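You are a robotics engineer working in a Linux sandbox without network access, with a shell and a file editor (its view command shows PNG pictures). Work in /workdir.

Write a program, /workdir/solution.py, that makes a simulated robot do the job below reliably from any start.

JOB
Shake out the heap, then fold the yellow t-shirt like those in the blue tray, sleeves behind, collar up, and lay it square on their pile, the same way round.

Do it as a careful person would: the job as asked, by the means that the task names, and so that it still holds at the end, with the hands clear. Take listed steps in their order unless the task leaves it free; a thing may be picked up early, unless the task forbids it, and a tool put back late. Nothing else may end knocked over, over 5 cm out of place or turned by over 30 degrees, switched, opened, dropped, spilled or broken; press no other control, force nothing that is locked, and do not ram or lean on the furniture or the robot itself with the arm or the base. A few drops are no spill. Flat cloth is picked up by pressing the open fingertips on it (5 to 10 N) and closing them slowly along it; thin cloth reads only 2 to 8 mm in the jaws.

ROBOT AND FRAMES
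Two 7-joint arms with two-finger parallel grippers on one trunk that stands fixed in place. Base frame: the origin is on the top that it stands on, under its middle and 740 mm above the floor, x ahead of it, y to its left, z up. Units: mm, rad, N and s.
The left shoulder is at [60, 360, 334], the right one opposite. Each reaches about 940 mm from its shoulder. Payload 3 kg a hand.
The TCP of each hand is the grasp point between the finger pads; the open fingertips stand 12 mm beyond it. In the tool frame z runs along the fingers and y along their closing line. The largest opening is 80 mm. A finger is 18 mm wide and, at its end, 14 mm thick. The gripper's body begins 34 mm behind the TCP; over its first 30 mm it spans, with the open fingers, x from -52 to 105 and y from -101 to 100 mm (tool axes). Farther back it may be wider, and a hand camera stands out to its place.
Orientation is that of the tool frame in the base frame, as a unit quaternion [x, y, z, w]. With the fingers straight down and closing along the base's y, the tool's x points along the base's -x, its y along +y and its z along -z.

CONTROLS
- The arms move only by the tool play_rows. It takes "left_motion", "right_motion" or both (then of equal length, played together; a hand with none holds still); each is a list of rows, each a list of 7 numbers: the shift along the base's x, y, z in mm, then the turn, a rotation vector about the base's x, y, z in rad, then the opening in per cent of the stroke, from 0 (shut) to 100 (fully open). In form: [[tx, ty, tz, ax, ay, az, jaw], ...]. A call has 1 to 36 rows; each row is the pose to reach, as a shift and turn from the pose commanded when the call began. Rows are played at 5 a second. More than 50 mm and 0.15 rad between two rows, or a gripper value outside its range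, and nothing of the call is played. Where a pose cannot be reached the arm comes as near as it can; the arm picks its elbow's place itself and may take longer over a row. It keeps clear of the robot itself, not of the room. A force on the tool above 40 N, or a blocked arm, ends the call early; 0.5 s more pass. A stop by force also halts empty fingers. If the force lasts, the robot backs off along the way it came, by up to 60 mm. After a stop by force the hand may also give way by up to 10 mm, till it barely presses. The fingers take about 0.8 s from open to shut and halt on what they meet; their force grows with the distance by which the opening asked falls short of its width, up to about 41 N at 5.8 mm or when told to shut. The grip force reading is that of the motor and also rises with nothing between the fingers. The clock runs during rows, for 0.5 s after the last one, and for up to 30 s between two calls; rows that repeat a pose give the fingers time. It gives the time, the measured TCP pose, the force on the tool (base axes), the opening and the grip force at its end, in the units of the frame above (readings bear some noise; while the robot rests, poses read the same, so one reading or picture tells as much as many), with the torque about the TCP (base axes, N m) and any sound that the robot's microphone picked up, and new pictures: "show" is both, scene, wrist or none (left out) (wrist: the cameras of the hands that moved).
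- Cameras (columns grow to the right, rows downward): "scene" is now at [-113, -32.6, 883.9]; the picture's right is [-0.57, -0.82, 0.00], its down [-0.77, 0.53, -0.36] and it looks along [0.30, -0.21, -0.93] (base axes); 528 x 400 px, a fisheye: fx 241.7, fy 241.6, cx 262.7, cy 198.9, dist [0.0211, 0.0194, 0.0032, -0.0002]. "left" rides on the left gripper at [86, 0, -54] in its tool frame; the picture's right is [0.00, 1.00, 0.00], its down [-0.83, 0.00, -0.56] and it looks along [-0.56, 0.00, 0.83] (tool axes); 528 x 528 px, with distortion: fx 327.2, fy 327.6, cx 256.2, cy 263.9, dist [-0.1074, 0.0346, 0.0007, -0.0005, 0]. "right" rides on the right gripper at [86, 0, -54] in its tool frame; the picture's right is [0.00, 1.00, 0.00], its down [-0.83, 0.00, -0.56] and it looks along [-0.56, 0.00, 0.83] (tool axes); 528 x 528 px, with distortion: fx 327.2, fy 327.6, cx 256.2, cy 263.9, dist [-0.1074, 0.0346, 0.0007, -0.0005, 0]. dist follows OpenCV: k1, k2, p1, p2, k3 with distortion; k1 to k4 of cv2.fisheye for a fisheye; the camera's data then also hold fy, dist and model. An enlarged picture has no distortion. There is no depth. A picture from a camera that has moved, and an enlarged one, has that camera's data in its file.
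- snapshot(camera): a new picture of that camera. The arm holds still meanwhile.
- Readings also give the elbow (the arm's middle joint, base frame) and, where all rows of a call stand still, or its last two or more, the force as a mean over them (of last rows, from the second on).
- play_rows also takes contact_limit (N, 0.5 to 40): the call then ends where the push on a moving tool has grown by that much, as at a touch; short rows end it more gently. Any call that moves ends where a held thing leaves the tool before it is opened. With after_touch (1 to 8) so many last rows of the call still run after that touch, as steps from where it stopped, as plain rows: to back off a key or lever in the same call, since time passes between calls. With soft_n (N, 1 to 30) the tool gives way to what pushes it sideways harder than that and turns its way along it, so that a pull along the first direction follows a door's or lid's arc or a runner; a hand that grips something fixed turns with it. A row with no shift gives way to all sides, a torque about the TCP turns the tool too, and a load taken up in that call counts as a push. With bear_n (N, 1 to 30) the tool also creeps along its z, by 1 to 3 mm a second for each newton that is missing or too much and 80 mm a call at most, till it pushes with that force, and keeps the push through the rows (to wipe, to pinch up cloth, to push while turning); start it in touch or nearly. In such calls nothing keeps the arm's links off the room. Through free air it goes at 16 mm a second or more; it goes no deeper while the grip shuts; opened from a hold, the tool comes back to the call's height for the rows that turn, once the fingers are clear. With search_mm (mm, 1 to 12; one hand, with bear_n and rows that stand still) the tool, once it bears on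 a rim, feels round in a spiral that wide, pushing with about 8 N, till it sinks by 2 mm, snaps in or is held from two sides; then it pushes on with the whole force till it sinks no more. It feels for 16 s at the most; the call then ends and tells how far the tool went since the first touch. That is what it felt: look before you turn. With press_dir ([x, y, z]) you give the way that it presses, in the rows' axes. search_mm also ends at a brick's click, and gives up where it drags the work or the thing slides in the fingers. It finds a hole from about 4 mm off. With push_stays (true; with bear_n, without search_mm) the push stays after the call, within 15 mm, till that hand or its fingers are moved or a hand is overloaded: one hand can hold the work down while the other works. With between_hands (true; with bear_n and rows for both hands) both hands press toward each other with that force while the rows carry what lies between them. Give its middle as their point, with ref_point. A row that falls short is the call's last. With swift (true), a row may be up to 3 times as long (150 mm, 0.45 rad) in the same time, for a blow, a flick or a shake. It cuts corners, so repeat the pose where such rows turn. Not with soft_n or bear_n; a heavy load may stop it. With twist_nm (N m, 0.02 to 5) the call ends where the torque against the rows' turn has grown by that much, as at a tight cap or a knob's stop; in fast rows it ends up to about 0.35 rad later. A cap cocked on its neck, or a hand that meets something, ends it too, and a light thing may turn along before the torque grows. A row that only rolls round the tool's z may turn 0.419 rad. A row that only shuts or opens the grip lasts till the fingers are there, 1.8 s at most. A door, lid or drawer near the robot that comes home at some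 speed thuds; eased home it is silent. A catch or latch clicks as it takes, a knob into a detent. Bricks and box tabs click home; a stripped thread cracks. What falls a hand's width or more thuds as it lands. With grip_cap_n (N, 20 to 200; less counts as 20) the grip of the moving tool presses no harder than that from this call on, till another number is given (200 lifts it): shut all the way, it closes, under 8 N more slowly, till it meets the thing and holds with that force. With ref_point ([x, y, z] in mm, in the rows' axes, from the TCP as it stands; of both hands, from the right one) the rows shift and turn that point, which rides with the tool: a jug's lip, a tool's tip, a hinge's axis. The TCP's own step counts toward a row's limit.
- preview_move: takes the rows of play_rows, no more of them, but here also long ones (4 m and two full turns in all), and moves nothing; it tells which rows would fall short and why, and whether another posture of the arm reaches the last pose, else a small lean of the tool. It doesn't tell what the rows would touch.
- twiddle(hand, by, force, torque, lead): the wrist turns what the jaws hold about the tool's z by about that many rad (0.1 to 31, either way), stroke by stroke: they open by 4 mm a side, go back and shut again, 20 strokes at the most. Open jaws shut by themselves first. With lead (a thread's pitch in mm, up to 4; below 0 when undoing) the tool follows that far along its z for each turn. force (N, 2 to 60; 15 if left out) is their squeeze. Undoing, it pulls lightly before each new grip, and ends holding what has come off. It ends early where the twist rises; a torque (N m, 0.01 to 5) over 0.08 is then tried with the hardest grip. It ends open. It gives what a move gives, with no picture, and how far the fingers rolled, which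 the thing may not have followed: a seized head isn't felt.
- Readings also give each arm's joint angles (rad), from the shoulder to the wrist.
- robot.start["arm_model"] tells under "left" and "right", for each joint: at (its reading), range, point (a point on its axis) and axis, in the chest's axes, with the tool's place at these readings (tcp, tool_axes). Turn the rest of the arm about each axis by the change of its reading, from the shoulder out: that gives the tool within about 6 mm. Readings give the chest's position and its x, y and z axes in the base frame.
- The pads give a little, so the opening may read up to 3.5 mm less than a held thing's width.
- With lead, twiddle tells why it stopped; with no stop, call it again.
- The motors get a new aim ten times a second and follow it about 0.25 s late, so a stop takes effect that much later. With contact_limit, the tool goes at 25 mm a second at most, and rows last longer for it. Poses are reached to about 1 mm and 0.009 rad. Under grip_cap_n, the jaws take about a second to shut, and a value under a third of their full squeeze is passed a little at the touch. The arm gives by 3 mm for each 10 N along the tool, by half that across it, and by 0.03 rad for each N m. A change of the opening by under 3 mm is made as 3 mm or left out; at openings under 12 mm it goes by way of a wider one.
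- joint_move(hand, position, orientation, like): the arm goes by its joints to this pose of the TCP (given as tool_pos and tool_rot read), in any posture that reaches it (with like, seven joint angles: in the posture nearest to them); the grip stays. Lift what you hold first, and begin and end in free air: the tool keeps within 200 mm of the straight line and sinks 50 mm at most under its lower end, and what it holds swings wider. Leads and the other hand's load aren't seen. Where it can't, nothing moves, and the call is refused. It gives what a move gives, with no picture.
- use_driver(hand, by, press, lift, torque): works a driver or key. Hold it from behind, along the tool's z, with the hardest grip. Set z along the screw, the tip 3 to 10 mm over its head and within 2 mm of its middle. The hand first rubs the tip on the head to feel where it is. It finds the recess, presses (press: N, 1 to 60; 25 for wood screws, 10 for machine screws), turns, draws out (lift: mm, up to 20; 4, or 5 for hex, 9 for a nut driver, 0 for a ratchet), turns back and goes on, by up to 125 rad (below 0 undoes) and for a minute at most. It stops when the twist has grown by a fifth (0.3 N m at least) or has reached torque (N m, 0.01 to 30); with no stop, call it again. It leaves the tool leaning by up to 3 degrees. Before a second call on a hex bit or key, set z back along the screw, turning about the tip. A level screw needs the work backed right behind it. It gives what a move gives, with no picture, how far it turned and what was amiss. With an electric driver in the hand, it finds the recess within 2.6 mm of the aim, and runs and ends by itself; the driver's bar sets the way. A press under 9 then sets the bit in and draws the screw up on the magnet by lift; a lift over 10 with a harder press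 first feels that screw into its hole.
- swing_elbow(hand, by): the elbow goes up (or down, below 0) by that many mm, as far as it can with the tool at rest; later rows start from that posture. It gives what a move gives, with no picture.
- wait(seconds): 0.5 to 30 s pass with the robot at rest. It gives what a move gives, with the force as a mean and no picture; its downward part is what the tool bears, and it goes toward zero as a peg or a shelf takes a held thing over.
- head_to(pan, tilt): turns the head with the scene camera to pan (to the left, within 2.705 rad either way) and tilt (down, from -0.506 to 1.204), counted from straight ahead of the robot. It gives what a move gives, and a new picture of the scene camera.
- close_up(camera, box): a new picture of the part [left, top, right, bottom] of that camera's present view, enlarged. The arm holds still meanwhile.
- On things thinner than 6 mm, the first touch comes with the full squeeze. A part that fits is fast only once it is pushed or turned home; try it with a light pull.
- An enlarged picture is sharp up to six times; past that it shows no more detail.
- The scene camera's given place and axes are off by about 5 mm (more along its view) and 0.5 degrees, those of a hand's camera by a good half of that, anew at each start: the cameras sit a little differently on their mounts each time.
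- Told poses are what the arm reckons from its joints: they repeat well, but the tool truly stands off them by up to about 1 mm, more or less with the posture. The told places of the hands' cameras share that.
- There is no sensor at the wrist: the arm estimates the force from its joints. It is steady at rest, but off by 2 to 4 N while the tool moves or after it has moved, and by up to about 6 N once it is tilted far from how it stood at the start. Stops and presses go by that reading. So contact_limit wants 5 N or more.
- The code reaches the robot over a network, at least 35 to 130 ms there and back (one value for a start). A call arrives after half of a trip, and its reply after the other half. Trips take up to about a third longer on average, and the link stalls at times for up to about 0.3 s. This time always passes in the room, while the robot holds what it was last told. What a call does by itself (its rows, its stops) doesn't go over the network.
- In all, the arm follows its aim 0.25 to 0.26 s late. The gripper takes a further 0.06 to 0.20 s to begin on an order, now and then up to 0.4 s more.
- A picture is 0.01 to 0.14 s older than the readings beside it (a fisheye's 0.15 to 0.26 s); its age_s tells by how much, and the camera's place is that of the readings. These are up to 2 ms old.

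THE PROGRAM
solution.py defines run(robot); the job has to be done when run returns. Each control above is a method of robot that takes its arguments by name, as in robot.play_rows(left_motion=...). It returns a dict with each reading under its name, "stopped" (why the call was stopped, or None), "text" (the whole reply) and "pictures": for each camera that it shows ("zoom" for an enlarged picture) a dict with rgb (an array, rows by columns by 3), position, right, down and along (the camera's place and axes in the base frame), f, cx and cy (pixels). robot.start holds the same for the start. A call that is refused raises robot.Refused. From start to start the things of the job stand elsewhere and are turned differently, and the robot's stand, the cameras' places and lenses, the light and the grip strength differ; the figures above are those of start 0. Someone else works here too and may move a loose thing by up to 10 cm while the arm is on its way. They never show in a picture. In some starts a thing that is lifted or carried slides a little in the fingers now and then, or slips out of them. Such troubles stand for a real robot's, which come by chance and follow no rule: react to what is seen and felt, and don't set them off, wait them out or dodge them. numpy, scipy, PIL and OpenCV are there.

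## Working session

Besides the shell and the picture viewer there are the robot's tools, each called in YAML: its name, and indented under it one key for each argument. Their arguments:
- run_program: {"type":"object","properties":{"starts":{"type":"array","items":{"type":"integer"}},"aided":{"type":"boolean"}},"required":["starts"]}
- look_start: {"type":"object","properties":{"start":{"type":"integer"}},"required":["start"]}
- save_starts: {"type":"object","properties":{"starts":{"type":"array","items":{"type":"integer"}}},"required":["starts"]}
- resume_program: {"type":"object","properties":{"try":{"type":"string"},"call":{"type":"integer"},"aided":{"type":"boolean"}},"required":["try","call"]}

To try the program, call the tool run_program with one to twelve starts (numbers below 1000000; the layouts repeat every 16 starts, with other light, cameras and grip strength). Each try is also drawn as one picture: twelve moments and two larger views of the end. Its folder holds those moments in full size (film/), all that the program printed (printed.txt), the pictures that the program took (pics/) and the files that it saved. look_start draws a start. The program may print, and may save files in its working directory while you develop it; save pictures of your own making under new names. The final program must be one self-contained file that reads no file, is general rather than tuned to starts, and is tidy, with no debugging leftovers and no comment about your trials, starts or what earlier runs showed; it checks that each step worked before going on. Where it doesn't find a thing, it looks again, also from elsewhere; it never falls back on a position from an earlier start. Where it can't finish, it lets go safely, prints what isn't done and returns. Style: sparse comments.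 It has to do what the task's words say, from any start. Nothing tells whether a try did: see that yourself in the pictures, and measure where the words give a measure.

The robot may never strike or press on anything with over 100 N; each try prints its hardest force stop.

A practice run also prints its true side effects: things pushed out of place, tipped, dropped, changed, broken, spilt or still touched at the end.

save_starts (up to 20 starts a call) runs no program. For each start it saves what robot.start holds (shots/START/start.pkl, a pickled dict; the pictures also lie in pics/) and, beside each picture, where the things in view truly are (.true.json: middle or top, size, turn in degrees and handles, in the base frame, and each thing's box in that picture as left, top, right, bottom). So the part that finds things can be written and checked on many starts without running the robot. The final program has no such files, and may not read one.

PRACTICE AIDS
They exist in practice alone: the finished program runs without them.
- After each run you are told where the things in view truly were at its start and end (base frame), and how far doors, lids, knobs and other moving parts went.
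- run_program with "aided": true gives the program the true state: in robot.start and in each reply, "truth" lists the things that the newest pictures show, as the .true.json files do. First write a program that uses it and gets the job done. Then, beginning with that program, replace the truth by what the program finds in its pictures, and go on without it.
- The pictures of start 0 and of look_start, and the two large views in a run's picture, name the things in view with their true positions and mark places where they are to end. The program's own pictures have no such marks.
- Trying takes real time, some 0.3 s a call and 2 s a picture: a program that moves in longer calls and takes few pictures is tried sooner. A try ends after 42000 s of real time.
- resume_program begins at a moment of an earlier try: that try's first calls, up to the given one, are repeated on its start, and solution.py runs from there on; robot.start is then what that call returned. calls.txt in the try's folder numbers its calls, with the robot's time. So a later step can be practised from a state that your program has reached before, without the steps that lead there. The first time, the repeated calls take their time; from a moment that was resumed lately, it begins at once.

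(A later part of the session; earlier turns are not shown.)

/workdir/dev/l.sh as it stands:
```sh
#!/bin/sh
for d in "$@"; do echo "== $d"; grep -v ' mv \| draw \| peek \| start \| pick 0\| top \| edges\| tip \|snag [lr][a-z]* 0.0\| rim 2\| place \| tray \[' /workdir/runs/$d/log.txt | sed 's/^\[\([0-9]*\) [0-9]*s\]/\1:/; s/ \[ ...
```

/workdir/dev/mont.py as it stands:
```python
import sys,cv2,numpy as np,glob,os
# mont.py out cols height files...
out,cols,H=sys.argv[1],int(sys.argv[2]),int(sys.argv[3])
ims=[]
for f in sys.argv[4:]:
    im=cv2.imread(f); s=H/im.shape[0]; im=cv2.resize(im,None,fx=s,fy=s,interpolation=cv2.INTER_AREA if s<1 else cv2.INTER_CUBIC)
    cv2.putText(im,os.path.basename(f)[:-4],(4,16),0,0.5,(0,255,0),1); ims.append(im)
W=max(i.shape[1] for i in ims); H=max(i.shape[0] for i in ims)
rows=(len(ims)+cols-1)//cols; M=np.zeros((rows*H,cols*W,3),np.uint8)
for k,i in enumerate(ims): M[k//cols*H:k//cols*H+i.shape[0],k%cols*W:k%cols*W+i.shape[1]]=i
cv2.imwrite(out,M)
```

```bash
cd /workdir; N=140 W=150 dev/l.sh 028_start98
```

```text
== 028_start98
6: pile [745. 449.] 136 [182. 222.] 1 |10: A 28548 False None yoke 0.35/0.52 []|10: grips []|10: set NONE of 0|13: set 0 of 4 False|28: length 422|40: A 59704 True None yoke 0.45/0.63 ['3.7/303', '5.8/317']|40: grips ['side 8.8', 'side 9.8', 'side 10.4', 'side 11.0']|43: set 0 of 8 False|46: gaps [3.9, 3.6]|55: laid side|57: A 82204 True None yoke 0.43/0.58 ['3.3/322', '4.4/280']|57: grips ['side 13.0', 'side 14.1', 'side 15.8', 'side 16.2']|58: PV l (row 6: the arm would meet the other arm; short by 12.0 mm and 0.017 rad; another posture of the arm reaches the last pose) | right hand wo|59: PV l (row 6: the arm would meet the other arm; short by 12.0 mm and 0.017 rad; another posture of the arm reaches the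 last pose) | right hand wo|62: set 2 of 8 False|65: gaps [3.1, 3.6]|74: laid side|77: A 129836 False match 0.60 short 21 sleeves 202 yoke 0.65/0.73 ['2.2/302', '5.8/335']|77: grips ['shoulders 0.7', 'hem 6.9', 'side 19.4']|80: set 0 of 6 False|83: gaps [2.3, 3.1]|85: face 0|93: laid shoulders|96: A 132060 False match 0.66 short 57 sleeves 181 yoke 0.59/0.83 ['1.4/308', '6.0/260']|96: grips ['side 13.6', 'side 14.2', 'hem 15.4']|99: set 0 of 6 False|102: gaps [3.1, 2.9]|111: laid side|113: A 136768 True match 0.68 short 37 sleeves 203 yoke 0.44/0.59 ['0.7/303', '6.0/266']|113: grips ['hem 8.6', 'side 15.0', 'side 15.1', 'side 16.1']|118: set 0 of 8 False|120: TEXT play_rows stopped in row 8 (left hand): FORCE|121: gaps [2.3, 3.4]|123: face 0|131: laid hem|135: A 143088 False match 0.71 short 4 sleeves 201 yoke 0.76/0.95 ['1.3/315', '5.4/366']|135: effort 0 slide 0|136: effort 12042 slide 0|141: set 0 of 2 False|144: gaps [2.3, 3.4]|150: half -15.0 0.0 2.0 intact 2.0 v -440.0 5.0 [ 2. -2.] 1|150: effort 0 slide 0|153: set 0 of 2 False|156: gaps [2.6, 3.4]|160: strip [186. 448.] 0.95|160: profile [(-90, 94), (-88, 93), (-91, 91), (-93, 92), (-93, 90), (-90, 84)] v -445 1|160: effort 24674 slide 90|164: PV l (row 17: the arm would meet the other arm; short by 5.0 mm and 0.0 rad; another posture of the arm reaches the last pose)|165: PV l (row 17: the arm would meet the other arm; short by 23.0 mm and 0.0 rad; another posture of the arm reaches the last pose)|166: PV l (row 19: the arm would meet the other arm; short by 32.0 mm and 0.0 rad; another posture of the arm reaches the last pose)|167: PV l (row 15: the arm would meet the other arm; short by 4.0 mm and 0.0 rad; another posture of the arm reaches the last pose) | right hand wou|168: PV l (row 9: the arm can't take that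 pose from this posture; short by 6.0 mm and 0.0 rad; another posture of the arm reaches the last pose) | r|169: PV l (row 12: the arm would meet the other arm; short by 2.0 mm and 0.908 rad; another posture of the arm reaches the last pose)|175: PV l (row 17: the arm would meet the other arm; short by 11.0 mm and 0.0 rad; another posture of the arm reaches the last pose)|181: PV l (row 17: the arm would meet the other arm; short by 25.0 mm and 0.0 rad; another posture of the arm reaches the last pose)|187: PV l (row 19: the arm would meet the other arm; short by 36.0 mm and 0.0 rad; another posture of the arm reaches the last pose)|193: PV r (row 20: the arm is stretched; short by 20.0 mm and 0.0 rad; no clear posture reaches the last pose from here; it does with the tool turne|193: set NONE of 6|194: PV r (row 9: the arm is stretched; short by 11.0 mm and 0.0 rad; no clear posture reaches the last pose from here)|195: PV r (row 9: the arm is stretched; short by 11.0 mm and 0.0 rad; no clear posture reaches the last pose from here)|198: PV r (row 15: the arm is stretched; short by 22.0 mm and 0.052 rad; no clear posture reaches the last pose from here)|200: PV r (row 15: the arm is stretched; short by 20.0 mm and 0.052 rad; no clear posture reaches the last pose from here)|200: set NONE of 2|200: REJECTED strip|200: A 78964 False None yoke 0.37/0.54 []|200: grips []|200: set NONE of 0|203: set 0 of 6 False|206: gaps [3.9]|220: length 408|228: length 414|240: A 49892 False None yoke 0.43/0.53 ['6.9/349', '17.4/209']|240: grips ['side 11.3', 'side 21.8']|244: set 0 of 4 False|247: gaps [2.6, 4.4]|256: laid side|260: A 115672 False match 0.50 short 85 sleeves 236 yoke 0.66/0.80 ['0.5/306', '3.6/318']|260: grips ['shoulders 1.6', 'hem 5.2', 'hem 7.7', 'side 19.3']|263: set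 0 of 8 False|266: gaps [1.8, 2.9]|268: face 0|276: laid shoulders|279: A 101676 False match 0.58 short 139 sleeves 164 yoke 0.41/0.60 ['0.6/318', '4.3/334']|279: grips ['hem 6.6', 'hem 8.6', 'side 11.5', 'side 11.8']|279: set NONE of 0|282: set 0 of 5 False|285: gaps [3.1]|299: length 452|310: A 111304 False match 0.34 short 39 sleeves 172 yoke 0.83/0.89 ['8.0/343', '9.4/254']|310: grips ['shoulders 2.6', 'side 12.0', 'side 13.4', 'side 14.4']|314: set 0 of 8 False|317: gaps [2.3, 2.9]|319: face 0|327: laid shoulders|330: A 148164 False match 0.89 short 6 sleeves 245 yoke 0.82/0.85 ['1.6/302', '6.4/330']|330: effort 8875 slide 0|331: effort 28697 slide 0|332: PV l (row 17: joint 4 at its end (1 is at the shoulder); short by 6.0 mm and 0.0 rad; another posture of the arm reaches the last pose)|333: PV l (row 11: the arm would meet the other arm; short by 6.0 mm and 0.052 rad; another posture of the arm reaches the last pose) | right hand w|337: PV l (row 4: joint 4 at its end (1 is at the shoulder); short by 6.0 mm and 0.0 rad; another posture of the arm reaches the last pose)|339: PV l (row 22: the arm would meet the other arm; short by 10.0 mm and 0.07 rad; another posture of the arm reaches the last pose) | right hand w|339: set NONE of 2|339: grips ['shoulders 12.7', 'hem 12.7', 'side 14.9', 'side 16.1']|342: set 0 of 8 False|345: gaps [3.4, 3.1]|347: face 3068|355: laid shoulders|357: A 145260 False match 0.92 short 9 sleeves 249 yoke 0.75/0.83 ['0.2/319', '5.9/319']|357: effort 471 slide 0|358: effort 36518 slide 0|359: PV r (row 12: the arm would meet the robot's body; short by 41.0 mm and 0.0 rad; another posture of the arm reaches the last pose)|360: PV l (row 9: the arm would meet the other arm; short by 20.0 mm and 0.052 rad; another posture of the arm reaches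 the last pose) | right hand w|363: PV r (row 19: the arm would meet the robot's body; short by 42.0 mm and 0.0 rad; no clear posture reaches the last pose from here; it does with|365: PV l (row 22: the arm would meet the other arm; short by 15.0 mm and 0.035 rad; another posture of the arm reaches the last pose) | right hand |365: set NONE of 2|365: grips ['hem 2.4', 'side 10.0', 'shoulders 13.8', 'side 13.9']|368: set 0 of 8 False|370: TEXT play_rows stopped in row 8 (right hand): the held thing left the tool; the commanded pose is now the measured one |371: gaps [2.9, 2.6]|373: face 0|381: laid hem|384: A 145004 False match 0.74 short 1 sleeves 195 yoke 0.73/0.89 ['0.2/318', '5.6/264']|384: effort 0 slide 0|385: effort 9055 slide 0|390: set 0 of 2 False|393: gaps [2.3, 3.6]|398: half -11.0 2.0 5.0 intact 1.0 v -445.0 7.0 [ 2. -1.] 1|398: effort 0 slide 0|401: set 0 of 2 False|404: gaps [2.9, 3.4]|408: strip [189. 450.] 0.93|408: profile [(-85, 87), (-86, 89), (-89, 89), (-92, 94), (-95, 94), (-95, 92)] v -445 6|408: effort 26766 slide 90|409: PV l (row 24: the arm would meet the other arm; short by 39.0 mm and 0.0 rad; another posture of the arm reaches the last pose)|410: PV l (row 22: the arm would meet the other arm; short by 5.0 mm and 0.0 rad; another posture of the arm reaches the last pose)|414: set 2 of 6 False|415: QUIT|
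```

```bash
cd /workdir; ls runs/028_start107/d*; python3 dev/mont.py view/m.png 4 380 runs/028_start107/d1[5-8]_* runs/028_start107/d20_* runs/028_start107/d*_final.png; grep -n "parcel\|plans\|move " runs/028_start107/log.txt | cut -c1-200
```

```text
runs/028_start107/d01_state.png
runs/028_start107/d02_hang.png
runs/028_start107/d03_hang.png
runs/028_start107/d04_held.png
runs/028_start107/d05_state.png
runs/028_start107/d06_edge.png
runs/028_start107/d07_held.png
runs/028_start107/d08_state.png
runs/028_start107/d09_edge.png
runs/028_start107/d10_face.png
runs/028_start107/d11_held.png
runs/028_start107/d12_state.png
runs/028_start107/d13_side.png
runs/028_start107/d14_side.png
runs/028_start107/d15_strip.png
runs/028_start107/d16_parcel.png
runs/028_start107/d17_carry.png
runs/028_start107/d18_carry.png
runs/028_start107/d19_setback.png
runs/028_start107/d20_parcel.png
runs/028_start107/d21_state.png
runs/028_start107/d22_hang.png
runs/028_start107/d23_hang.png
runs/028_start107/d24_held.png
runs/028_start107/d25_state.png
runs/028_start107/d26_edge.png
runs/028_start107/d27_face.png
runs/028_start107/d28_held.png
runs/028_start107/d29_state.png
runs/028_start107/d30_side.png
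runs/028_start107/d31_edge.png
runs/028_start107/d32_face.png
runs/028_start107/d33_held.png
runs/028_start107/d34_state.png
runs/028_start107/d35_side.png
runs/028_start107/d36_side.png
runs/028_start107/d37_strip.png
runs/028_start107/d38_parcel.png
runs/028_start107/d39_carry.png
runs/028_start107/d40_carry.png
runs/028_start107/d41_parcel.png
runs/028_start107/d42_tray.png
runs/028_start107/d43_parcel.png
runs/028_start107/d44_carry.png
runs/028_start107/d45_carry.png
runs/028_start107/d46_tray.png
runs/028_start107/d47_final.png
runs/028_start107/d48_final.png
96:[79 105s]   TEXT preview_move None left hand would fall short: row 9, 10, 11, 12 (row 9: the arm would meet the other arm; short by 23.0 mm and 0.052 rad; another posture of the arm reaches the las
115:[94 127s]   TEXT preview_move None left hand would fall short: row 9, 10, 11, 12 (row 9: the arm would meet the other arm; short by 23.0 mm and 0.052 rad; another posture of the arm reaches the la
147:[122 177s] parcel [200. 228.] 0.89 [ -0. -35.] at [352.  27.] -168 2696
148:[122 177s] draw 16 parcel cent=[361,27,14] corn=[[289,-90,12],[474,-46,15],[424,135,33],[247,104,10]] own_=[[284,-39,7],[266,49,9],[370,65,6],[318,35,22]] neck=[250,11,2] top_=39
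149:[122 177s] plans [(17248, 'park', 380, 110, -108), (21077, 'park', 380, 140, -138), (21565, 'park', 560, 80, 131), (22897, 'park', 410, 110, -78)]
152:[125 182s] move park [380. 110.] -108
204:[160 226s] parcel [209. 229.] 0.87 [-11. -34.] at [383.  95.] -103 3012
205:[160 226s] draw 20 parcel cent=[384,107,14] corn=[[259,54,10],[449,-15,20],[500,169,17],[318,216,4]] own_=[[400,8,19],[314,38,7],[350,117,5],[364,61,12]] neck=[359,-5,2] top_=35
206:[160 226s] REJECTED parcel
270:[212 296s]   TEXT preview_move None right hand would fall short: row 11, 12 (row 11: the arm would meet the other arm; short by 23.0 mm and 0.035 rad; another posture of the arm reaches the last p
271:[213 296s]   TEXT preview_move None left hand would fall short: row 9, 10 (row 9: the arm would meet the other arm; short by 11.0 mm and 0.052 rad; another posture of the arm reaches the last pose
276:[216 302s] REFUSED joint_move it found no way there; nothing moved
287:[224 312s]   TEXT preview_move None right hand would fall short: row 28, 29, 30 (row 28: joint 1 at its end (1 is at the shoulder); short by 42.0 mm and 0.0 rad; another posture of the arm reaches
334:[261 363s]   TEXT preview_move None left hand would fall short: row 13, 16, 29 (row 13: the arm would meet the other arm; short by 24.0 mm and 0.052 rad; another posture of the arm reaches the las
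335:[262 363s]   TEXT preview_move None left hand would fall short: row 24, 25, 26, 27, 28, 29, 30 (row 24: joint 1 at its end (1 is at the shoulder); short by 9.0 mm and 0.0 rad; another posture of t
336:[263 363s]   TEXT preview_move None left hand would fall short: row 13, 16, 30 (row 13: the arm would meet the other arm; short by 24.0 mm and 0.052 rad; another posture of the arm reaches the las
337:[264 363s]   TEXT preview_move None left hand would fall short: row 26, 27, 28, 29, 30, 31 (row 26: joint 1, 2 at its end (1 is at the shoulder); short by 27.0 mm and 0.0 rad; another posture of t
338:[265 363s]   TEXT preview_move None left hand would fall short: row 13, 16, 31 (row 13: the arm would meet the other arm; short by 24.0 mm and 0.052 rad; another posture of the arm reaches the las
339:[266 363s]   TEXT preview_move None left hand would fall short: row 27, 28, 29, 30, 31 (row 27: joint 1 at its end (1 is at the shoulder); short by 35.0 mm and 0.0 rad; another posture of the arm 
341:[268 365s]   TEXT preview_move None left hand would fall short: row 22, 23 (row 22: the arm would meet the other arm; short by 10.0 mm and 0.017 rad; another posture of the arm reaches the last po
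346:[274 372s]   TEXT preview_move None right hand would fall short: row 23 (row 23: the arm would meet the robot's body; short by 9.0 mm and 0.0 rad; another posture of the arm reaches the last pose)
349:[277 377s]   TEXT preview_move None left hand would fall short: row 22 (row 22: the arm would meet the other arm; short by 9.0 mm and 0.017 rad; another posture of the arm reaches the last pose)
367:[293 403s] parcel [186. 222.] 0.9 [  5. -21.] at [ 399. -113.] -82 3008
368:[293 403s] draw 38 parcel cent=[392,-97,15] corn=[[334,-220,10],[486,-196,7],[473,3,6],[298,-15,15]] own_=[[473,-149,11],[324,-151,14],[369,-99,5],[429,-99,19]] neck=[400,-205,11] top_=41
369:[293 403s] plans [(13122, 'park', 470, 140, -22), (13592, 'park', 440, 140, -52), (14103, 'park', 440, 110, 7), (19927, 'park', 380, 110, -112)]
373:[297 409s] move park [470. 140.] -22
391:[313 437s] parcel [188. 224.] 0.91 [  6. -20.] at [478. 134.] -26 2896
392:[313 437s] draw 41 parcel cent=[460,137,15] corn=[[342,96,7],[519,8,2],[596,178,1],[418,254,15]] own_=[[537,177,12],[474,48,12],[464,115,8],[484,168,17]] neck=[561,81,2] top_=38
393:[313 437s] plans [(5066, 'slide', 440, -160, 30), (12258, 'park', 440, 140, -11), (12691, 'park', 440, 110, 18), (13595, 'park', 440, 170, -41)]
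395:[314 437s] move slide [ 440. -160.] 30
412:[328 457s] parcel [187. 228.] 0.9 [  4. -21.] at [478. 133.] -24 2896
413:[328 457s] draw 43 parcel cent=[460,137,15] corn=[[342,96,7],[520,10,3],[596,178,1],[418,254,15]] own_=[[537,177,12],[474,48,12],[464,115,8],[484,168,17]] neck=[561,81,2] top_=38
414:[328 457s] plans [(-2691, 'lay', 441, -161, 30), (6607, 'park', 470, 110, -23), (7109, 'park', 530, 80, -38), (9012, 'park', 440, 140, -38)]
419:[333 466s] move lay [ 441. -161.] 31
```

View /workdir/view/m.png

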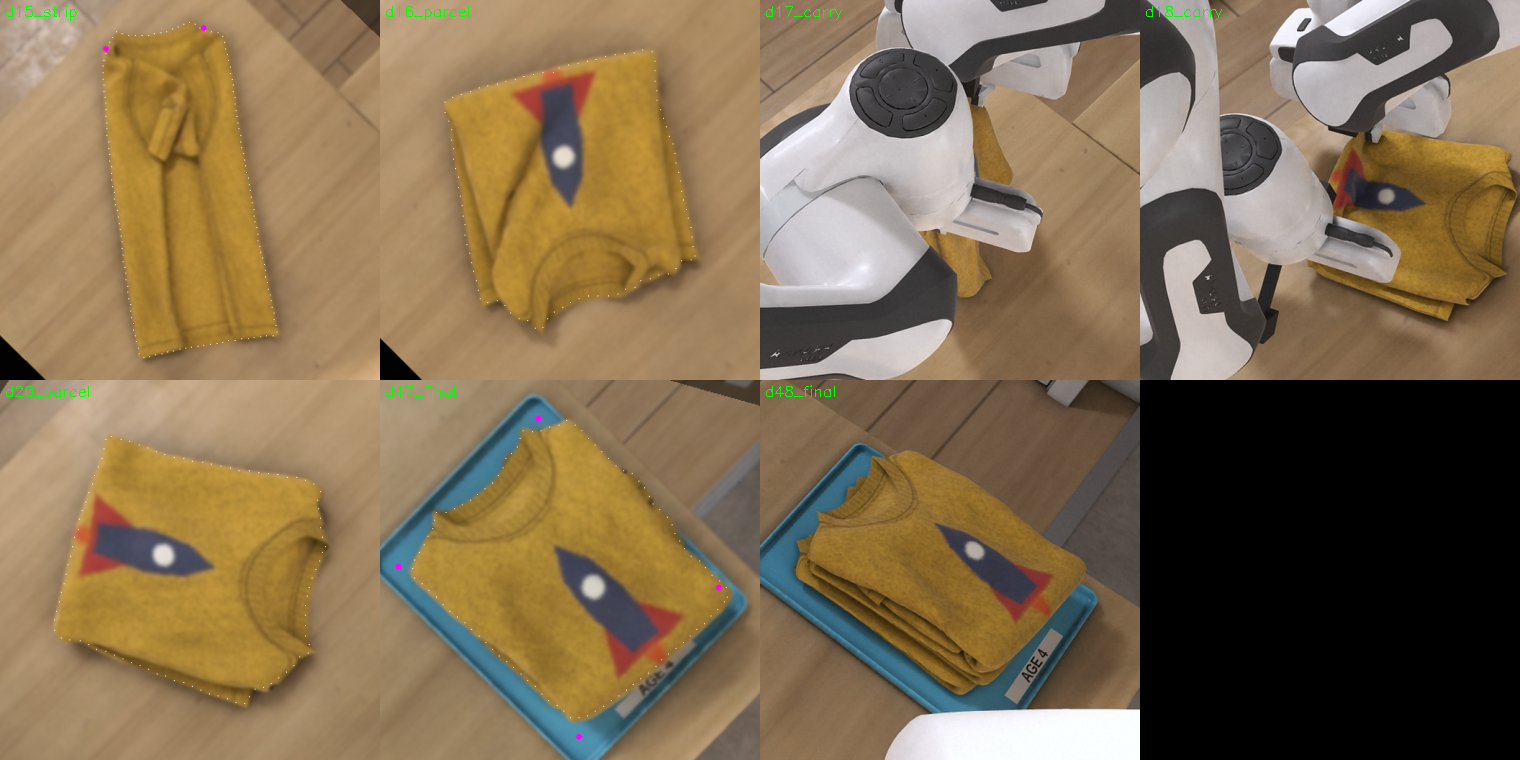

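```bash
cd /workdir; for d in runs/027_* runs/028_*; do echo "$(basename $d) parks=$(grep -c ' move park' $d/log.txt) $(grep ' parcel \[' $d/log.txt | tail -1 | sed 's/.*parcel//; s/ at.*//') $(grep 'final height' $d/log.txt | head -1| sed 's/.*TRUE//; s/piles.*//') $(grep 'FINAL beyond' $d/log.txt | head -1 | sed 's/.*FINAL//; s/hull.*//')" | tr -s ' ' | cut -c1-260; done
```

```text
027_start76 parks=1 [185. 223.] 0.91 [ 11. -21.] centre [ 1. -1.] corners [[-87, -97], [83, -98], [86, 106], [-94, 106]] neck [ 13. 114.] top 81.0 beyond [[-5.0, -11.0], [1.0, 10.0]] off [ 0. 10.] skew -2 
027_start79 parks=0 [225. 210.] 0.82 [ -8. -13.] 
027_start80 parks=0 
027_start81 parks=2 [200. 209.] 0.92 [-10. -35.] 
027_start82 parks=0 
027_start83 parks=1 [180. 220.] 0.91 [ -7. -17.] centre [ -7. -12.] corners [[-94, -106], [76, -109], [70, 97], [-108, 89]] neck [-12. 103.] top 85.0 beyond [[11.0, 0.0], [-9.0, -1.0]] off [-5. -6.] skew -2 
027_start84 parks=1 [172. 228.] 0.87 [ 5. -25.] centre [ 1. -5.] corners [[75, -107], [90, 106], [-87, 95], [-78, -92]] neck [ 3. 104.] top 86.0 beyond [[-2.0, -4.0], [-0.0, 7.0]] off [2. 5.] skew -2 
027_start85 parks=0 [192. 214.] 0.89 [ -6. -26.] centre [-11. 7.] corners [[-95, -89], [77, -91], [77, 116], [-103, 104]] neck [-23. 115.] top 81.0 beyond [[12.0, -10.0], [5.0, 12.0]] off [-7. 16.] skew -1 
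027_start87 parks=1 [184. 219.] 0.9 [ 2. -21.] centre [ 4. -11.] corners [[72, -113], [96, 88], [-76, 101], [-92, -100]] neck [-1. 97.] top 92.0 beyond [[-5.0, -1.0], [2.0, -5.0]] off [-3. 3.] skew 0 
027_start88 parks=1 [185. 222.] 0.89 [ 1. -19.] centre [-7. -2.] corners [[-96, -94], [72, -108], [97, 98], [-96, 99]] neck [ -2. 108.] top 84.0 beyond [[4.0, -6.0], [4.0, 5.0]] off [-3. 4.] skew -4 
027_start89 parks=1 [202. 212.] 0.89 [ -8. -37.] centre [-1. -7.] corners [[86, -102], [92, 99], [-77, 103], [-101, -96]] neck [ -1. 100.] top 82.0 beyond [[11.0, -7.0], [13.0, -3.0]] off [-1. 2.] skew -5 
027_start91 parks=1 [204. 222.] 0.88 [ -1. -30.] centre [ 5. 31.] corners [[97, -44], [104, 131], [-73, 154], [-72, -80]] neck [ -3. 106.] top 82.0 beyond [[11.0, -10.0], [34.0, 26.0]] off [ 8. -1.] skew -1 
028_start101 parks=0 [199. 216.] 0.93 [ 2. -33.] centre [6. 1.] corners [[-84, -101], [100, -89], [113, 95], [-106, 82]] neck [-14. 110.] top 80.0 beyond [[11.0, -9.0], [18.0, 5.0]] off [1. 9.] skew 3 
028_start102 parks=0 [195. 228.] 0.92 [ 1. -27.] centre [-1. -1.] corners [[-97, -96], [88, -100], [97, 102], [-98, 95]] neck [ -7. 114.] top 79.0 beyond [[12.0, -9.0], [10.0, 6.0]] off [-3. 10.] skew -1 
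028_start105 parks=1 [197. 241.] 0.9 [ 6. -21.] centre [ 4. -12.] corners [[-83, -112], [88, -115], [107, 99], [-95, 95]] neck [ -1. 109.] top 82.0 beyond [[0.0, 8.0], [16.0, 5.0]] off [1. 3.] skew 1 
028_start106 parks=0 [185. 226.] 0.92 [ 4. -25.] centre [-6. -3.] corners [[-92, -99], [84, -101], [80, 107], [-90, 106]] neck [ -7. 112.] top 81.0 beyond [[4.0, -7.0], [-4.0, 5.0]] off [-5. 10.] skew -2 
028_start107 parks=2 [187. 228.] 0.9 [ 4. -21.] centre [ 8. -14.] corners [[-81, -91], [88, -114], [102, 89], [-88, 93]] neck [ 16. 100.] top 84.0 beyond [[-9.0, 4.0], [13.0, 0.0]] off [ 9. -4.] skew -2 
028_start109 parks=0 [187. 212.] 0.91 [ -0. -22.] centre [-1. -0.] corners [[-85, -102], [91, -94], [88, 106], [-105, 91]] neck [ 3. 116.] top 80.0 beyond [[6.0, -9.0], [8.0, 10.0]] off [-1. 4.] skew -3 
028_start110 parks=0 [196. 240.] 0.89 [-15. -22.] centre [-16. -9.] corners [[-98, -109], [74, -110], [75, 108], [-105, 102]] neck [-28. 109.] top 79.0 beyond [[16.0, 2.0], [-9.0, 8.0]] off [-7. 4.] skew 1 
028_start95 parks=1 [201. 238.] 0.92 [ -4. -19.] centre [ -0. -13.] corners [[-101, -104], [76, -127], [105, 90], [-97, 102]] neck [ 9. 104.] top 83.0 beyond [[4.0, 11.0], [13.0, 0.0]] off [ 2. -2.] skew -6 
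028_start96 parks=1 [197. 230.] 0.89 [ 10. -24.] centre [ 4. -9.] corners [[-74, -112], [96, -103], [104, 108], [-108, 80]] neck [ -3. 110.] top 78.0 beyond [[13.0, 2.0], [11.0, 9.0]] off [-3. 6.] skew 5 
028_start97 parks=1 [194. 234.] 0.9 [ 2. -20.] centre [ -8. -14.] corners [[-93, -118], [76, -112], [109, 86], [-106, 92]] neck [ 2. 107.] top 80.0 beyond [[10.0, 7.0], [15.0, 5.0]] off [-4. 1.] skew -6 
028_start98 parks=0 
028_start99 parks=1 [185. 229.] 0.92 [ 2. -20.] centre [ 5. -26.] corners [[-88, -118], [81, -132], [99, 83], [-83, 90]] neck [25. 90.] top 83.0 beyond [[-3.0, 7.0], [4.0, -4.0]] off [ 3. -3.] skew -7 
```

```bash
cd /workdir; cat src/a_see.py
```

```text
"""Shake out the yellow t-shirt, fold it and lay it on the pile in the blue tray."""
import re
from contextlib import suppress
from functools import partial
from itertools import permutations, product

import cv2
import numpy as np
from scipy.ndimage import binary_fill_holes, gaussian_filter1d, maximum_filter1d
from scipy.spatial import cKDTree
from scipy.spatial.transform import Rotation

HANDS = ("left", "right")
OTHER = {"left": "right", "right": "left"}
SIDE = {"left": 1.0, "right": -1.0}
SHOULDER = {"left": np.array([60.0, 360.0]), "right": np.array([60.0, -360.0])}
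POST = np.array([30.0, 0.0])
UP = np.array([0.0, 0.0, 1.0])

# Half of the flat shirt's outline: across from the middle, and along from the collar's top.
HALF_SHIRT = np.array([(0, -6), (40, -5), (52, 0), (62, -10), (136, -41), (197, -69), (250, -105),
                       (202, -188), (161, -180), (161, -426), (0, -426)], float)
SHIRT_LENGTH = 426.0
RIM = 12.0
SEAM = 90.0  # the top is trusted only up to this far short of the tray's middle


class Setback(Exception):
    """A step did not work; the job is taken up again from what is seen."""


def vec(*parts):
    return np.hstack(parts).astype(float)


def unit(v):
    return v / (np.linalg.norm(v, axis=-1, keepdims=True) + 1e-9)


def heading(v):
    return np.degrees(np.arctan2(v[..., 1], v[..., 0]))


def direction(degrees):
    a = np.radians(degrees)
    return np.stack([np.cos(a), np.sin(a)], -1)


def left_of(v):
    return np.stack([-v[..., 1], v[..., 0]], -1)


def wrap(degrees):
    return (degrees + 180) % 360 - 180


def resample(polygon, step):
    """Evenly spaced points of a closed outline, anticlockwise, with their outward normals."""
    if np.sum(left_of(polygon) * np.roll(polygon, -1, 0)) < 0:
        polygon = polygon[::-1]
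    closed = np.vstack([polygon, polygon[:1]])
    run = np.r_[0, np.cumsum(np.linalg.norm(np.diff(closed, axis=0), axis=1))]
    at = np.linspace(0, run[-1], max(8, int(run[-1] / step)), endpoint=False)
    points = np.stack([np.interp(at, run, closed[:, k]) for k in (0, 1)], 1)
    smooth = gaussian_filter1d(points, 5 / step, axis=0, mode="wrap")
    return points, -left_of(unit(np.roll(smooth, -1, 0) - np.roll(smooth, 1, 0)))


class Frame:
    """A place on the table with a collar direction; arrays give many frames at once."""

    def __init__(self, origin, angle):
        self.origin, self.angle = np.asarray(origin, float), angle
        self.along = direction(angle)
        self.across = -left_of(self.along)

    def __getitem__(self, index):
        return Frame(self.origin[index], np.asarray(self.angle)[index])

    def world(self, u, v):
        return self.origin + u * self.across + v * self.along

    def local(self, points):
        offset = points - self.origin
        return np.stack([np.sum(offset * self.across, -1), np.sum(offset * self.along, -1)], -1)

    def gap(self, points, size):
        """How far points lie outside a rectangle of that size round the origin; inside, below zero."""
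        beyond = np.abs(self.local(points)) - np.divide(size, 2)
        return np.linalg.norm(np.maximum(beyond, 0), axis=-1) + np.minimum(beyond.max(-1), 0)

    def towards(self, other, share):
        return Frame(self.origin + share * (other.origin - self.origin), self.angle + share * wrap(other.angle - self.angle))

    def carried(self, frame, to):
        """Where a frame ends that rides along as this one moves to another."""
        return Frame(to.world(*self.local(frame.origin)), frame.angle + to.angle - self.angle)


def project(picture, points):
    """Pixels of base-frame points; those that the camera cannot see come out negative."""
    axes = np.array([picture["right"], picture["down"], picture["along"]], float)
    x, y, z = np.moveaxis((points - np.asarray(picture["position"], float)) @ axes.T, -1, 0)
    k = picture.get("dist")
    if picture.get("model") == "fisheye":
        r = np.hypot(x, y) + 1e-9
        t = np.arctan2(r, z)
        scale = t * (1 + t**2 * (k[0] + t**2 * (k[1] + t**2 * (k[2] + t**2 * k[3])))) / r
        u, v, seen = x * scale, y * scale, t < 1.15
    else:
        u, v = x / np.maximum(z, 1.0), y / np.maximum(z, 1.0)
        r2 = np.minimum(u * u + v * v, 3.0)
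        seen = (z > 1) & (r2 < 2.2)
        if k is not None and len(k):
            radial = 1 + r2 * (k[0] + r2 * (k[1] + r2 * k[4]))
            u, v = (u * radial + 2 * k[2] * u * v + k[3] * (r2 + 2 * u * u),
                    v * radial + k[2] * (r2 + 2 * v * v) + 2 * k[3] * u * v)
    pixels = np.stack([u * picture["f"] + picture["cx"], v * picture.get("fy", picture["f"]) + picture["cy"]], -1)
    pixels[~seen] = -1e4
    return pixels


class View:
    """A picture redrawn to scale on a plane, with the colours that matter picked out."""

    def __init__(self, picture, origin, axes, low, high, res):
        self.picture, self.origin, self.axes = picture, np.asarray(origin, float), np.asarray(axes, float)
        self.low, self.res = np.asarray(low, float), res
        grid = np.stack(np.meshgrid(*(np.arange(a, b, res) for a, b in zip(low, high))), -1)
        pixels = project(picture, self.origin + grid @ self.axes).astype(np.float32)
        rows, columns = picture["rgb"].shape[:2]
        self.seen = np.all((pixels >= 0) & (pixels <= [columns - 1, picture.get("last_row", rows - 1)]), -1)
        smooth = cv2.GaussianBlur(np.asarray(picture["rgb"], np.float32), (0, 0), 0.8)
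        self.rgb = cv2.remap(smooth, pixels[..., 0], pixels[..., 1], cv2.INTER_LINEAR) + 4
        r, g, b = np.moveaxis(self.rgb, -1, 0)
        self.yellow = self.seen & (b < 0.585 * g) & (r > 0.93 * g) & (r < 1.6 * g) & (g > 22)
        self.blue = self.seen & (b > 1.35 * r) & (g > 1.3 * r)
        self.red = self.seen & (r > 1.9 * g) & (r > 45)
        self.navy = self.seen & (b > 1.17 * g) & (g < 1.3 * r) & (b > r)

    @classmethod
    def level(cls, picture, centre, half, z=3.0, res=2.0):
        return cls(picture, z * UP, np.eye(3)[:2], np.subtract(centre, half), np.add(centre, half), res)

    @classmethod
    def upright(cls, picture, foot, sideways, half, bottom, top, res=2.0):
        return cls(picture, vec(foot[:2], 0), [vec(sideways, 0), UP], (-half, bottom), (half, top), res)

    def points(self, mask):
        return self.low + self.res * np.argwhere(mask)[:, ::-1]

    def grid(self):
        return self.points(np.ones_like(self.seen)).reshape(*self.seen.shape, 2)

    def lifted(self, points, z):
        """Where points of a level view lie if they are truly at that height."""
        eye = np.asarray(self.picture["position"], float)
        return eye[:2] + (points - eye[:2]) * (eye[2] - z) / (eye[2] - self.origin[2])

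    def blobs(self, mask, least, bridge=6.0):
        """Connected parts of a mask with at least that area, holes filled, largest first."""
        size = 2 * int(round(bridge / self.res / 2)) + 1
        mask = cv2.morphologyEx(mask.astype(np.uint8), cv2.MORPH_OPEN, np.ones((2, 2), np.uint8))
        mask = cv2.morphologyEx(mask, cv2.MORPH_CLOSE, cv2.getStructuringElement(cv2.MORPH_ELLIPSE, (size, size)))
        _, labels, stats, _ = cv2.connectedComponentsWithStats(mask)
        areas = stats[1:, cv2.CC_STAT_AREA] * self.res**2
        return [Blob(self, binary_fill_holes(labels == k + 1)) for k in np.argsort(-areas) if areas[k] >= least]

    def cloths(self, least=5000, within=True):
        near = cv2.dilate(self.yellow.astype(np.uint8), np.ones((int(50 / self.res),) * 2, np.uint8)) > 0
        return self.blobs((self.yellow | (self.red | self.navy) & near) & within, least)


class Blob:
    def __init__(self, view, mask):
        self.view, self.mask = view, mask
        self.points = view.points(mask)
        self.centre = self.points.mean(0)
        self.area = len(self.points) * view.res**2
        contour = max(cv2.findContours(mask.astype(np.uint8), cv2.RETR_EXTERNAL, cv2.CHAIN_APPROX_NONE)[0], key=len)
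        self.outline, self.normals = resample(view.low + view.res * contour[:, 0].astype(float), 3.0)
        rim = cv2.dilate(mask.astype(np.uint8), np.ones((5, 5), np.uint8)) > 0
        self.whole = view.seen[rim].all() and not (rim[[0, -1]].any() or rim[:, [0, -1]].any())
        self.motif = view.points(mask & (view.red | view.navy))
        self.shows_motif = len(self.motif) * view.res**2 > 150

    def holds(self, points):
        column, row = np.moveaxis(np.round((points - self.view.low) / self.view.res).astype(int), -1, 0)
        rows, columns = self.mask.shape
        return self.mask[row.clip(0, rows - 1), column.clip(0, columns - 1)]

    def hull(self):
        """The dark body of the motif, told from the cloth round it under any light."""
        _, g, b = np.moveaxis(self.view.rgb, -1, 0)
        parts = self.view.blobs((self.depth() > 6) & (b > 0.97 * g) & (g < 0.8 * np.median(g[self.mask])) & ~self.view.red, 300)
        return parts[0] if parts else None

    def porthole(self):
        """The middle of the pale spot in the motif, or of all the motif where there is none."""
        _, g, b = np.moveaxis(self.view.rgb, -1, 0)
        hull, size = self.hull(), int(16 / self.view.res)
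        near = hull is not None and cv2.dilate(hull.mask.astype(np.uint8), np.ones((size, size), np.uint8)) > 0
        pale = self.view.blobs(near & (self.depth() > 15) & (b > 0.72 * g) & (g > np.median(g[self.mask])), 40)
        return pale[0].centre if pale else self.motif.mean(0)

    def motif_heading(self):
        """Which way the motif points: along its length, to the end with the pale spot."""
        hull = self.hull()
        points = hull.points if hull else self.motif
        axis = np.linalg.eigh(np.cov(points.T))[1][:, 1]
        return heading(axis * np.sign(axis @ (self.porthole() - self.motif.mean(0)) + 1e-9))

    def depth(self):
        return cv2.distanceTransform(self.mask.astype(np.uint8), cv2.DIST_L2, 5) * self.view.res

    def spot_near(self, point, inset):
        """The spot nearest to a point that lies that far inside."""
        depth = self.depth()
        spots = self.view.points(depth >= min(inset, depth.max()))
        return spots[np.argmin(np.linalg.norm(spots - point, axis=1))]

    def edge_from(self, spot, outward):
        line = spot + np.arange(0.0, 300)[:, None] * outward
        return line[np.argmin(self.holds(line))]

    def box(self, collar=None):
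        return rectangle(self.outline, collar)


def rectangle(points, collar=None):
    """Frame and size (across, along) of the tightest rectangle, headed most nearly that way."""
    centre, size, angle = cv2.minAreaRect(points.astype(np.float32))
    if collar is None:
        collar = angle if size[0] > size[1] else angle + 90
    turns = int(round(wrap(collar - angle) / 90))
    return Frame(centre, angle + 90 * turns), np.array(size if turns % 2 else size[::-1])


def straight_edges(blob):
    """Pairs of corners with a fairly straight border between them, as (unlikeness to the hem, corner, corner)."""
    outline, n = blob.outline, len(blob.outline)
    bend = wrap(heading(np.roll(outline, -10, 0) - outline) - heading(outline - np.roll(outline, 10, 0)))
    corners = np.flatnonzero((bend > 42) & (bend == maximum_filter1d(bend, 15, mode="wrap")))
    edges = []
    for a, b in permutations(corners, 2):
        chord = outline[b] - outline[a]
        length, inward = np.linalg.norm(chord), left_of(unit(chord))
        off = (outline[a] - outline[np.arange(a, b + n * (b < a)) % n]) @ inward
        if 200 < length < 390 and off.max() < 45 and off.min() > -75:
            sides = [unit(outline[(k + 40 * way) % n] - outline[(k + 5 * way) % n]) @ inward for k, way in ((a, -1), (b, 1))]
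            skew = np.degrees(np.arccos(np.clip(sides, -1, 1)))
            cost = ((length - 308) / 30)**2 + (off.max() / 14)**2 + (off.min() / 30)**2
            cost += np.sum(np.minimum((skew / 22)**2, 2) + np.maximum(70 - bend[[a, b]], 0) / 12)
            edges.append((cost, outline[a], outline[b]))
    return sorted(edges, key=lambda edge: edge[0])


SHIRT, SHIRT_NORMALS = resample(np.vstack([HALF_SHIRT, HALF_SHIRT[-2:0:-1] * [-1, 1]]), 9.0)
# How much it matters for the folding that the cloth reaches each point of the outline.
SHIRT_WEIGHTS = np.select([np.abs(SHIRT[:, 0]) < 100, np.abs(SHIRT[:, 0]) > 166, SHIRT[:, 1] > -200, SHIRT[:, 1] < -385],
                          [np.where(SHIRT[:, 1] > -200, 1.0, 0.7), 0.0, 0.45, 0.4], 0.8)
YOKE = (np.abs(SHIRT[:, 0]) < 165) & (SHIRT[:, 1] > -80)


class ShirtFit:
    """The flat shirt's outline, slid from the best of some guessed frames onto the borders of a blob."""

    def __init__(self, blob, guesses, weights=0.25 + SHIRT_WEIGHTS, sigmas=(24, 18, 14, 12, 10, 9, 8, 8)):
        self.blob = blob
        outline, tree = blob.outline, cKDTree(blob.outline)
        origin, angle = np.array([g.origin for g in guesses]), np.array([g.angle for g in guesses])
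        for sigma in sigmas:
            frames = Frame(origin[:, None], angle[:, None])
            points = frames.world(SHIRT[:, :1], SHIRT[:, 1:])
            facing = frames.world(SHIRT_NORMALS[:, :1], SHIRT_NORMALS[:, 1:]) - frames.origin
            distance, nearest = tree.query(points)
            normal = blob.normals[nearest]
            close = np.exp(-0.5 * (distance / sigma)**2) * (np.sum(facing * normal, -1) > 0.6)
            lever = np.sum(left_of(points - frames.origin) * normal, -1) / 200
            rows = np.concatenate([normal, lever[..., None]], -1)
            miss = np.sum((outline[nearest] - points) * normal, -1)
            system = np.einsum("sp,spi,spj->sij", close * weights, rows, rows) + 0.3 * np.eye(3)
            step = np.linalg.solve(system, np.einsum("sp,spi->si", close * weights * miss, rows)[..., None])[..., 0]
            origin, angle = origin + step[:, :2], angle + np.degrees(step[:, 2] / 200)
        best = np.argmax(close @ weights)
        self.frame = Frame(origin[best], angle[best])
        self.outline = self.frame.local(outline)
        self.match, self.yoke_match = close[best] @ weights / weights.sum(), close[best, YOKE].mean()
        self.shortfalls = distance[best] * ~blob.holds(points[best]) * SHIRT_WEIGHTS
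        self.sleeves = min(np.max(side * self.outline[:, 0]) for side in (1, -1))

    @classmethod
    def whole(cls, blob, edges):
        box, _ = blob.box()
        middles = [Frame(box.origin, box.angle + turn) for turn in range(0, 360, 90)]
        hems = [Frame((a + b) / 2, heading(b - a) + 90) for _, a, b in edges[:3]]
        return cls(blob, [Frame(f.world(0, SHIRT_LENGTH * (0.5 if f in middles else 1)), f.angle) for f in middles + hems])

    @classmethod
    def yoke(cls, blob):
        """The fit of collar and shoulders alone, tried all round the blob."""
        angles = heading(np.roll(blob.outline, -35, 0) - np.roll(blob.outline, 35, 0)) - 90
        guesses = [Frame(point + 6 * direction(angle), angle) for point, angle in zip(blob.outline[::5], angles[::5])]
        return cls(blob, guesses, np.where(YOKE, 1.0, 0.3) * (SHIRT[:, 1] > -230), (16, 12, 10, 8, 7, 6, 5, 5))

    def edge_near(self, u, v):
        return self.blob.outline[np.argmin(np.linalg.norm(self.outline - [u, v], axis=1))]


def table_edge(view, region, angles, offsets):
    """The nearest long, sharp, straight border of the wood in a region, as (outward, offset); it faces about one of those ways."""
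    grid = view.grid()
    logs = np.log(cv2.GaussianBlur(view.rgb, (0, 0), 0.8))
    tone = np.dstack([logs[..., 0] - logs[..., 1], logs[..., 2] - logs[..., 1], 0.35 * logs[..., 1]])
    things = cv2.dilate((view.yellow | view.blue | ~view.seen).astype(np.uint8), np.ones((9, 9), np.uint8)) > 0
    sample = ~things & (np.abs(grid[..., 0] - 290) < 140) & (np.abs(grid[..., 1]) < 170)
    wood = region & ~things & (np.linalg.norm(tone[..., :2] - np.median(tone[sample][:, :2], 0), axis=-1) < 0.1)
    layers, run = np.dstack([tone, wood]).astype(np.float32), np.arange(-800.0, 800, 8)
    for contrast, angle in product((0.05, 0.035, 0.025), angles):
        outwards, score = direction(angle + np.arange(-7, 7.1, 1)), []
        for outward in outwards:
            where = (offsets[:, None, None] * outward + run[:, None] * left_of(outward) - view.low) / view.res
            band = cv2.remap(layers, *np.moveaxis(where.astype(np.float32), -1, 0), cv2.INTER_LINEAR)
            wooden = band[:-6, :, 3] > 0.9
            sharp = np.sum(wooden & (np.linalg.norm((band[2:-4] - band[6:])[..., :3], axis=-1) > contrast), 1)
            score.append(sharp * (sharp > 0.55 * (wooden.sum(1) + 8)))
        found = np.flatnonzero(np.max(score, 0) >= 22)
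        if len(found):
            near = np.array(score)[:, found[0]:found[0] + 10]
            turn, offset = np.unravel_index(np.argmax(near), near.shape)
            return outwards[turn], offsets[found[0] + offset + 4]
    return None


class Table:
    """The free part of the top: inside its edges, clear of the tray and of the robot's own feet.

    The tray stands at the top's end, partly on an annex; that is used only once the tray has made way.
    """

    def __init__(self, view, tray, tray_size):
        self.tray, self.tray_size, self.annex = tray, tray_size, None
        towards = tray.across * np.sign(tray.across @ (tray.origin - POST))
        grid = view.grid()
        before_tray = (grid[..., 0] > 140) & ((grid - tray.origin) @ towards < -SEAM)
        self.far_edge = table_edge(view, before_tray, (tray.angle, tray.angle + 180), np.arange(330.0, 850, 4))
        if self.far_edge:
            towards = left_of(self.far_edge[0]) * np.sign(left_of(self.far_edge[0]) @ towards)
        self.seam = Frame(tray.origin - SEAM * towards, heading(towards))

    def open_annex(self, view=None):
        """Count in the place where the tray stood and, given a view of it, what is seen of the top beyond."""
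        self.annex = self.tray_size[1] / 2 + 110, SEAM + self.tray_size[0] / 2
        if view:
            start = self.seam.origin @ self.seam.along + self.annex[1] - 36
            alongside = np.abs(self.seam.local(view.grid())[..., 0]) < 190
            end = table_edge(view, alongside, [self.seam.angle], start + np.arange(0.0, 140, 4))
            if end:
                self.annex = self.annex[0], end[1] - self.seam.origin @ end[0]

    def inside(self, points):
        across, beyond = np.moveaxis(self.seam.local(points), -1, 0)
        inside = np.maximum(-beyond, np.minimum(self.annex[0] - np.abs(across), self.annex[1] - beyond)) if self.annex else -beyond
        return np.minimum(inside, self.far_edge[1] - points @ self.far_edge[0]) if self.far_edge else inside

    @staticmethod
    def from_robot(points):
        gaps = [np.linalg.norm(points - foot, axis=-1) - 105 for foot in SHOULDER.values()]
        return np.min(gaps + [np.linalg.norm(points - POST, axis=-1) - 65, points[..., 0] - 40], 0)

    def room(self, points):
        """How far points lie inside the free part."""
        return np.min([self.inside(points), self.from_robot(points), self.from_tray(points)], 0)

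    def roomiest(self, hand):
        spots = np.mgrid[280:560:20, -240:241:20].reshape(2, -1).T.astype(float)
        near = np.abs(np.linalg.norm(spots - SHOULDER[hand], axis=1) - 500)
        return spots[np.argmax(np.minimum(self.room(spots), 220) - 0.3 * near - 0.2 * np.abs(spots[:, 1]))]

    def from_tray(self, points):
        return self.tray.gap(points, self.tray_size)

    def crowding(self, points):
        """Grows as a hand at these points comes near to the pile."""
        return 0.6 * np.maximum(95 - self.from_tray(points), 0)**2


def find_piles(view):
    """Yellow cloth with a blue rim round it, the best rimmed first."""
    near_blue = cv2.dilate(view.blue.astype(np.uint8), np.ones((int(44 / view.res),) * 2, np.uint8))
    rim = Blob(view, near_blue > 0) if near_blue.any() else None
    piles = []
    parts = view.blobs(view.blue, 600, bridge=44)
    for part in parts[:3]:
        points = np.vstack([other.points for other in parts if np.linalg.norm(other.centre - part.centre) < 320])
        centre, size, angle = cv2.minAreaRect(points.astype(np.float32))
        inside = np.all(np.abs(Frame(centre, angle + 90).local(view.grid())) < np.array(size) / 2 + 30, -1)
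        piles += [(rim.holds(cloth.outline).mean(), cloth) for cloth in view.cloths(12000, inside)[:1]]
    return [cloth for rimmed, cloth in sorted(piles, key=lambda p: -p[0] * p[1].area) if rimmed > 0.25]


def find_tray(pile, collar):
    """Frame and size of the tray under a pile."""
    view = View.level(pile.view.picture, pile.centre, (240, 240), RIM, 1.0)
    parts = view.blobs(view.blue, 300)
    if not parts:
        raise Setback("the tray's rim was not made out")
    return rectangle(np.vstack([part.outline for part in parts]), collar)


def collar_frame(blob):
    """Frame and size of a folded shirt that lies face up: its motif is at the end away from the collar."""
    frame, size = blob.box()
    if blob.shows_motif and frame.local(blob.motif)[:, 1].mean() > 0:
        frame = Frame(frame.origin, frame.angle + 180)
    return frame, size
```

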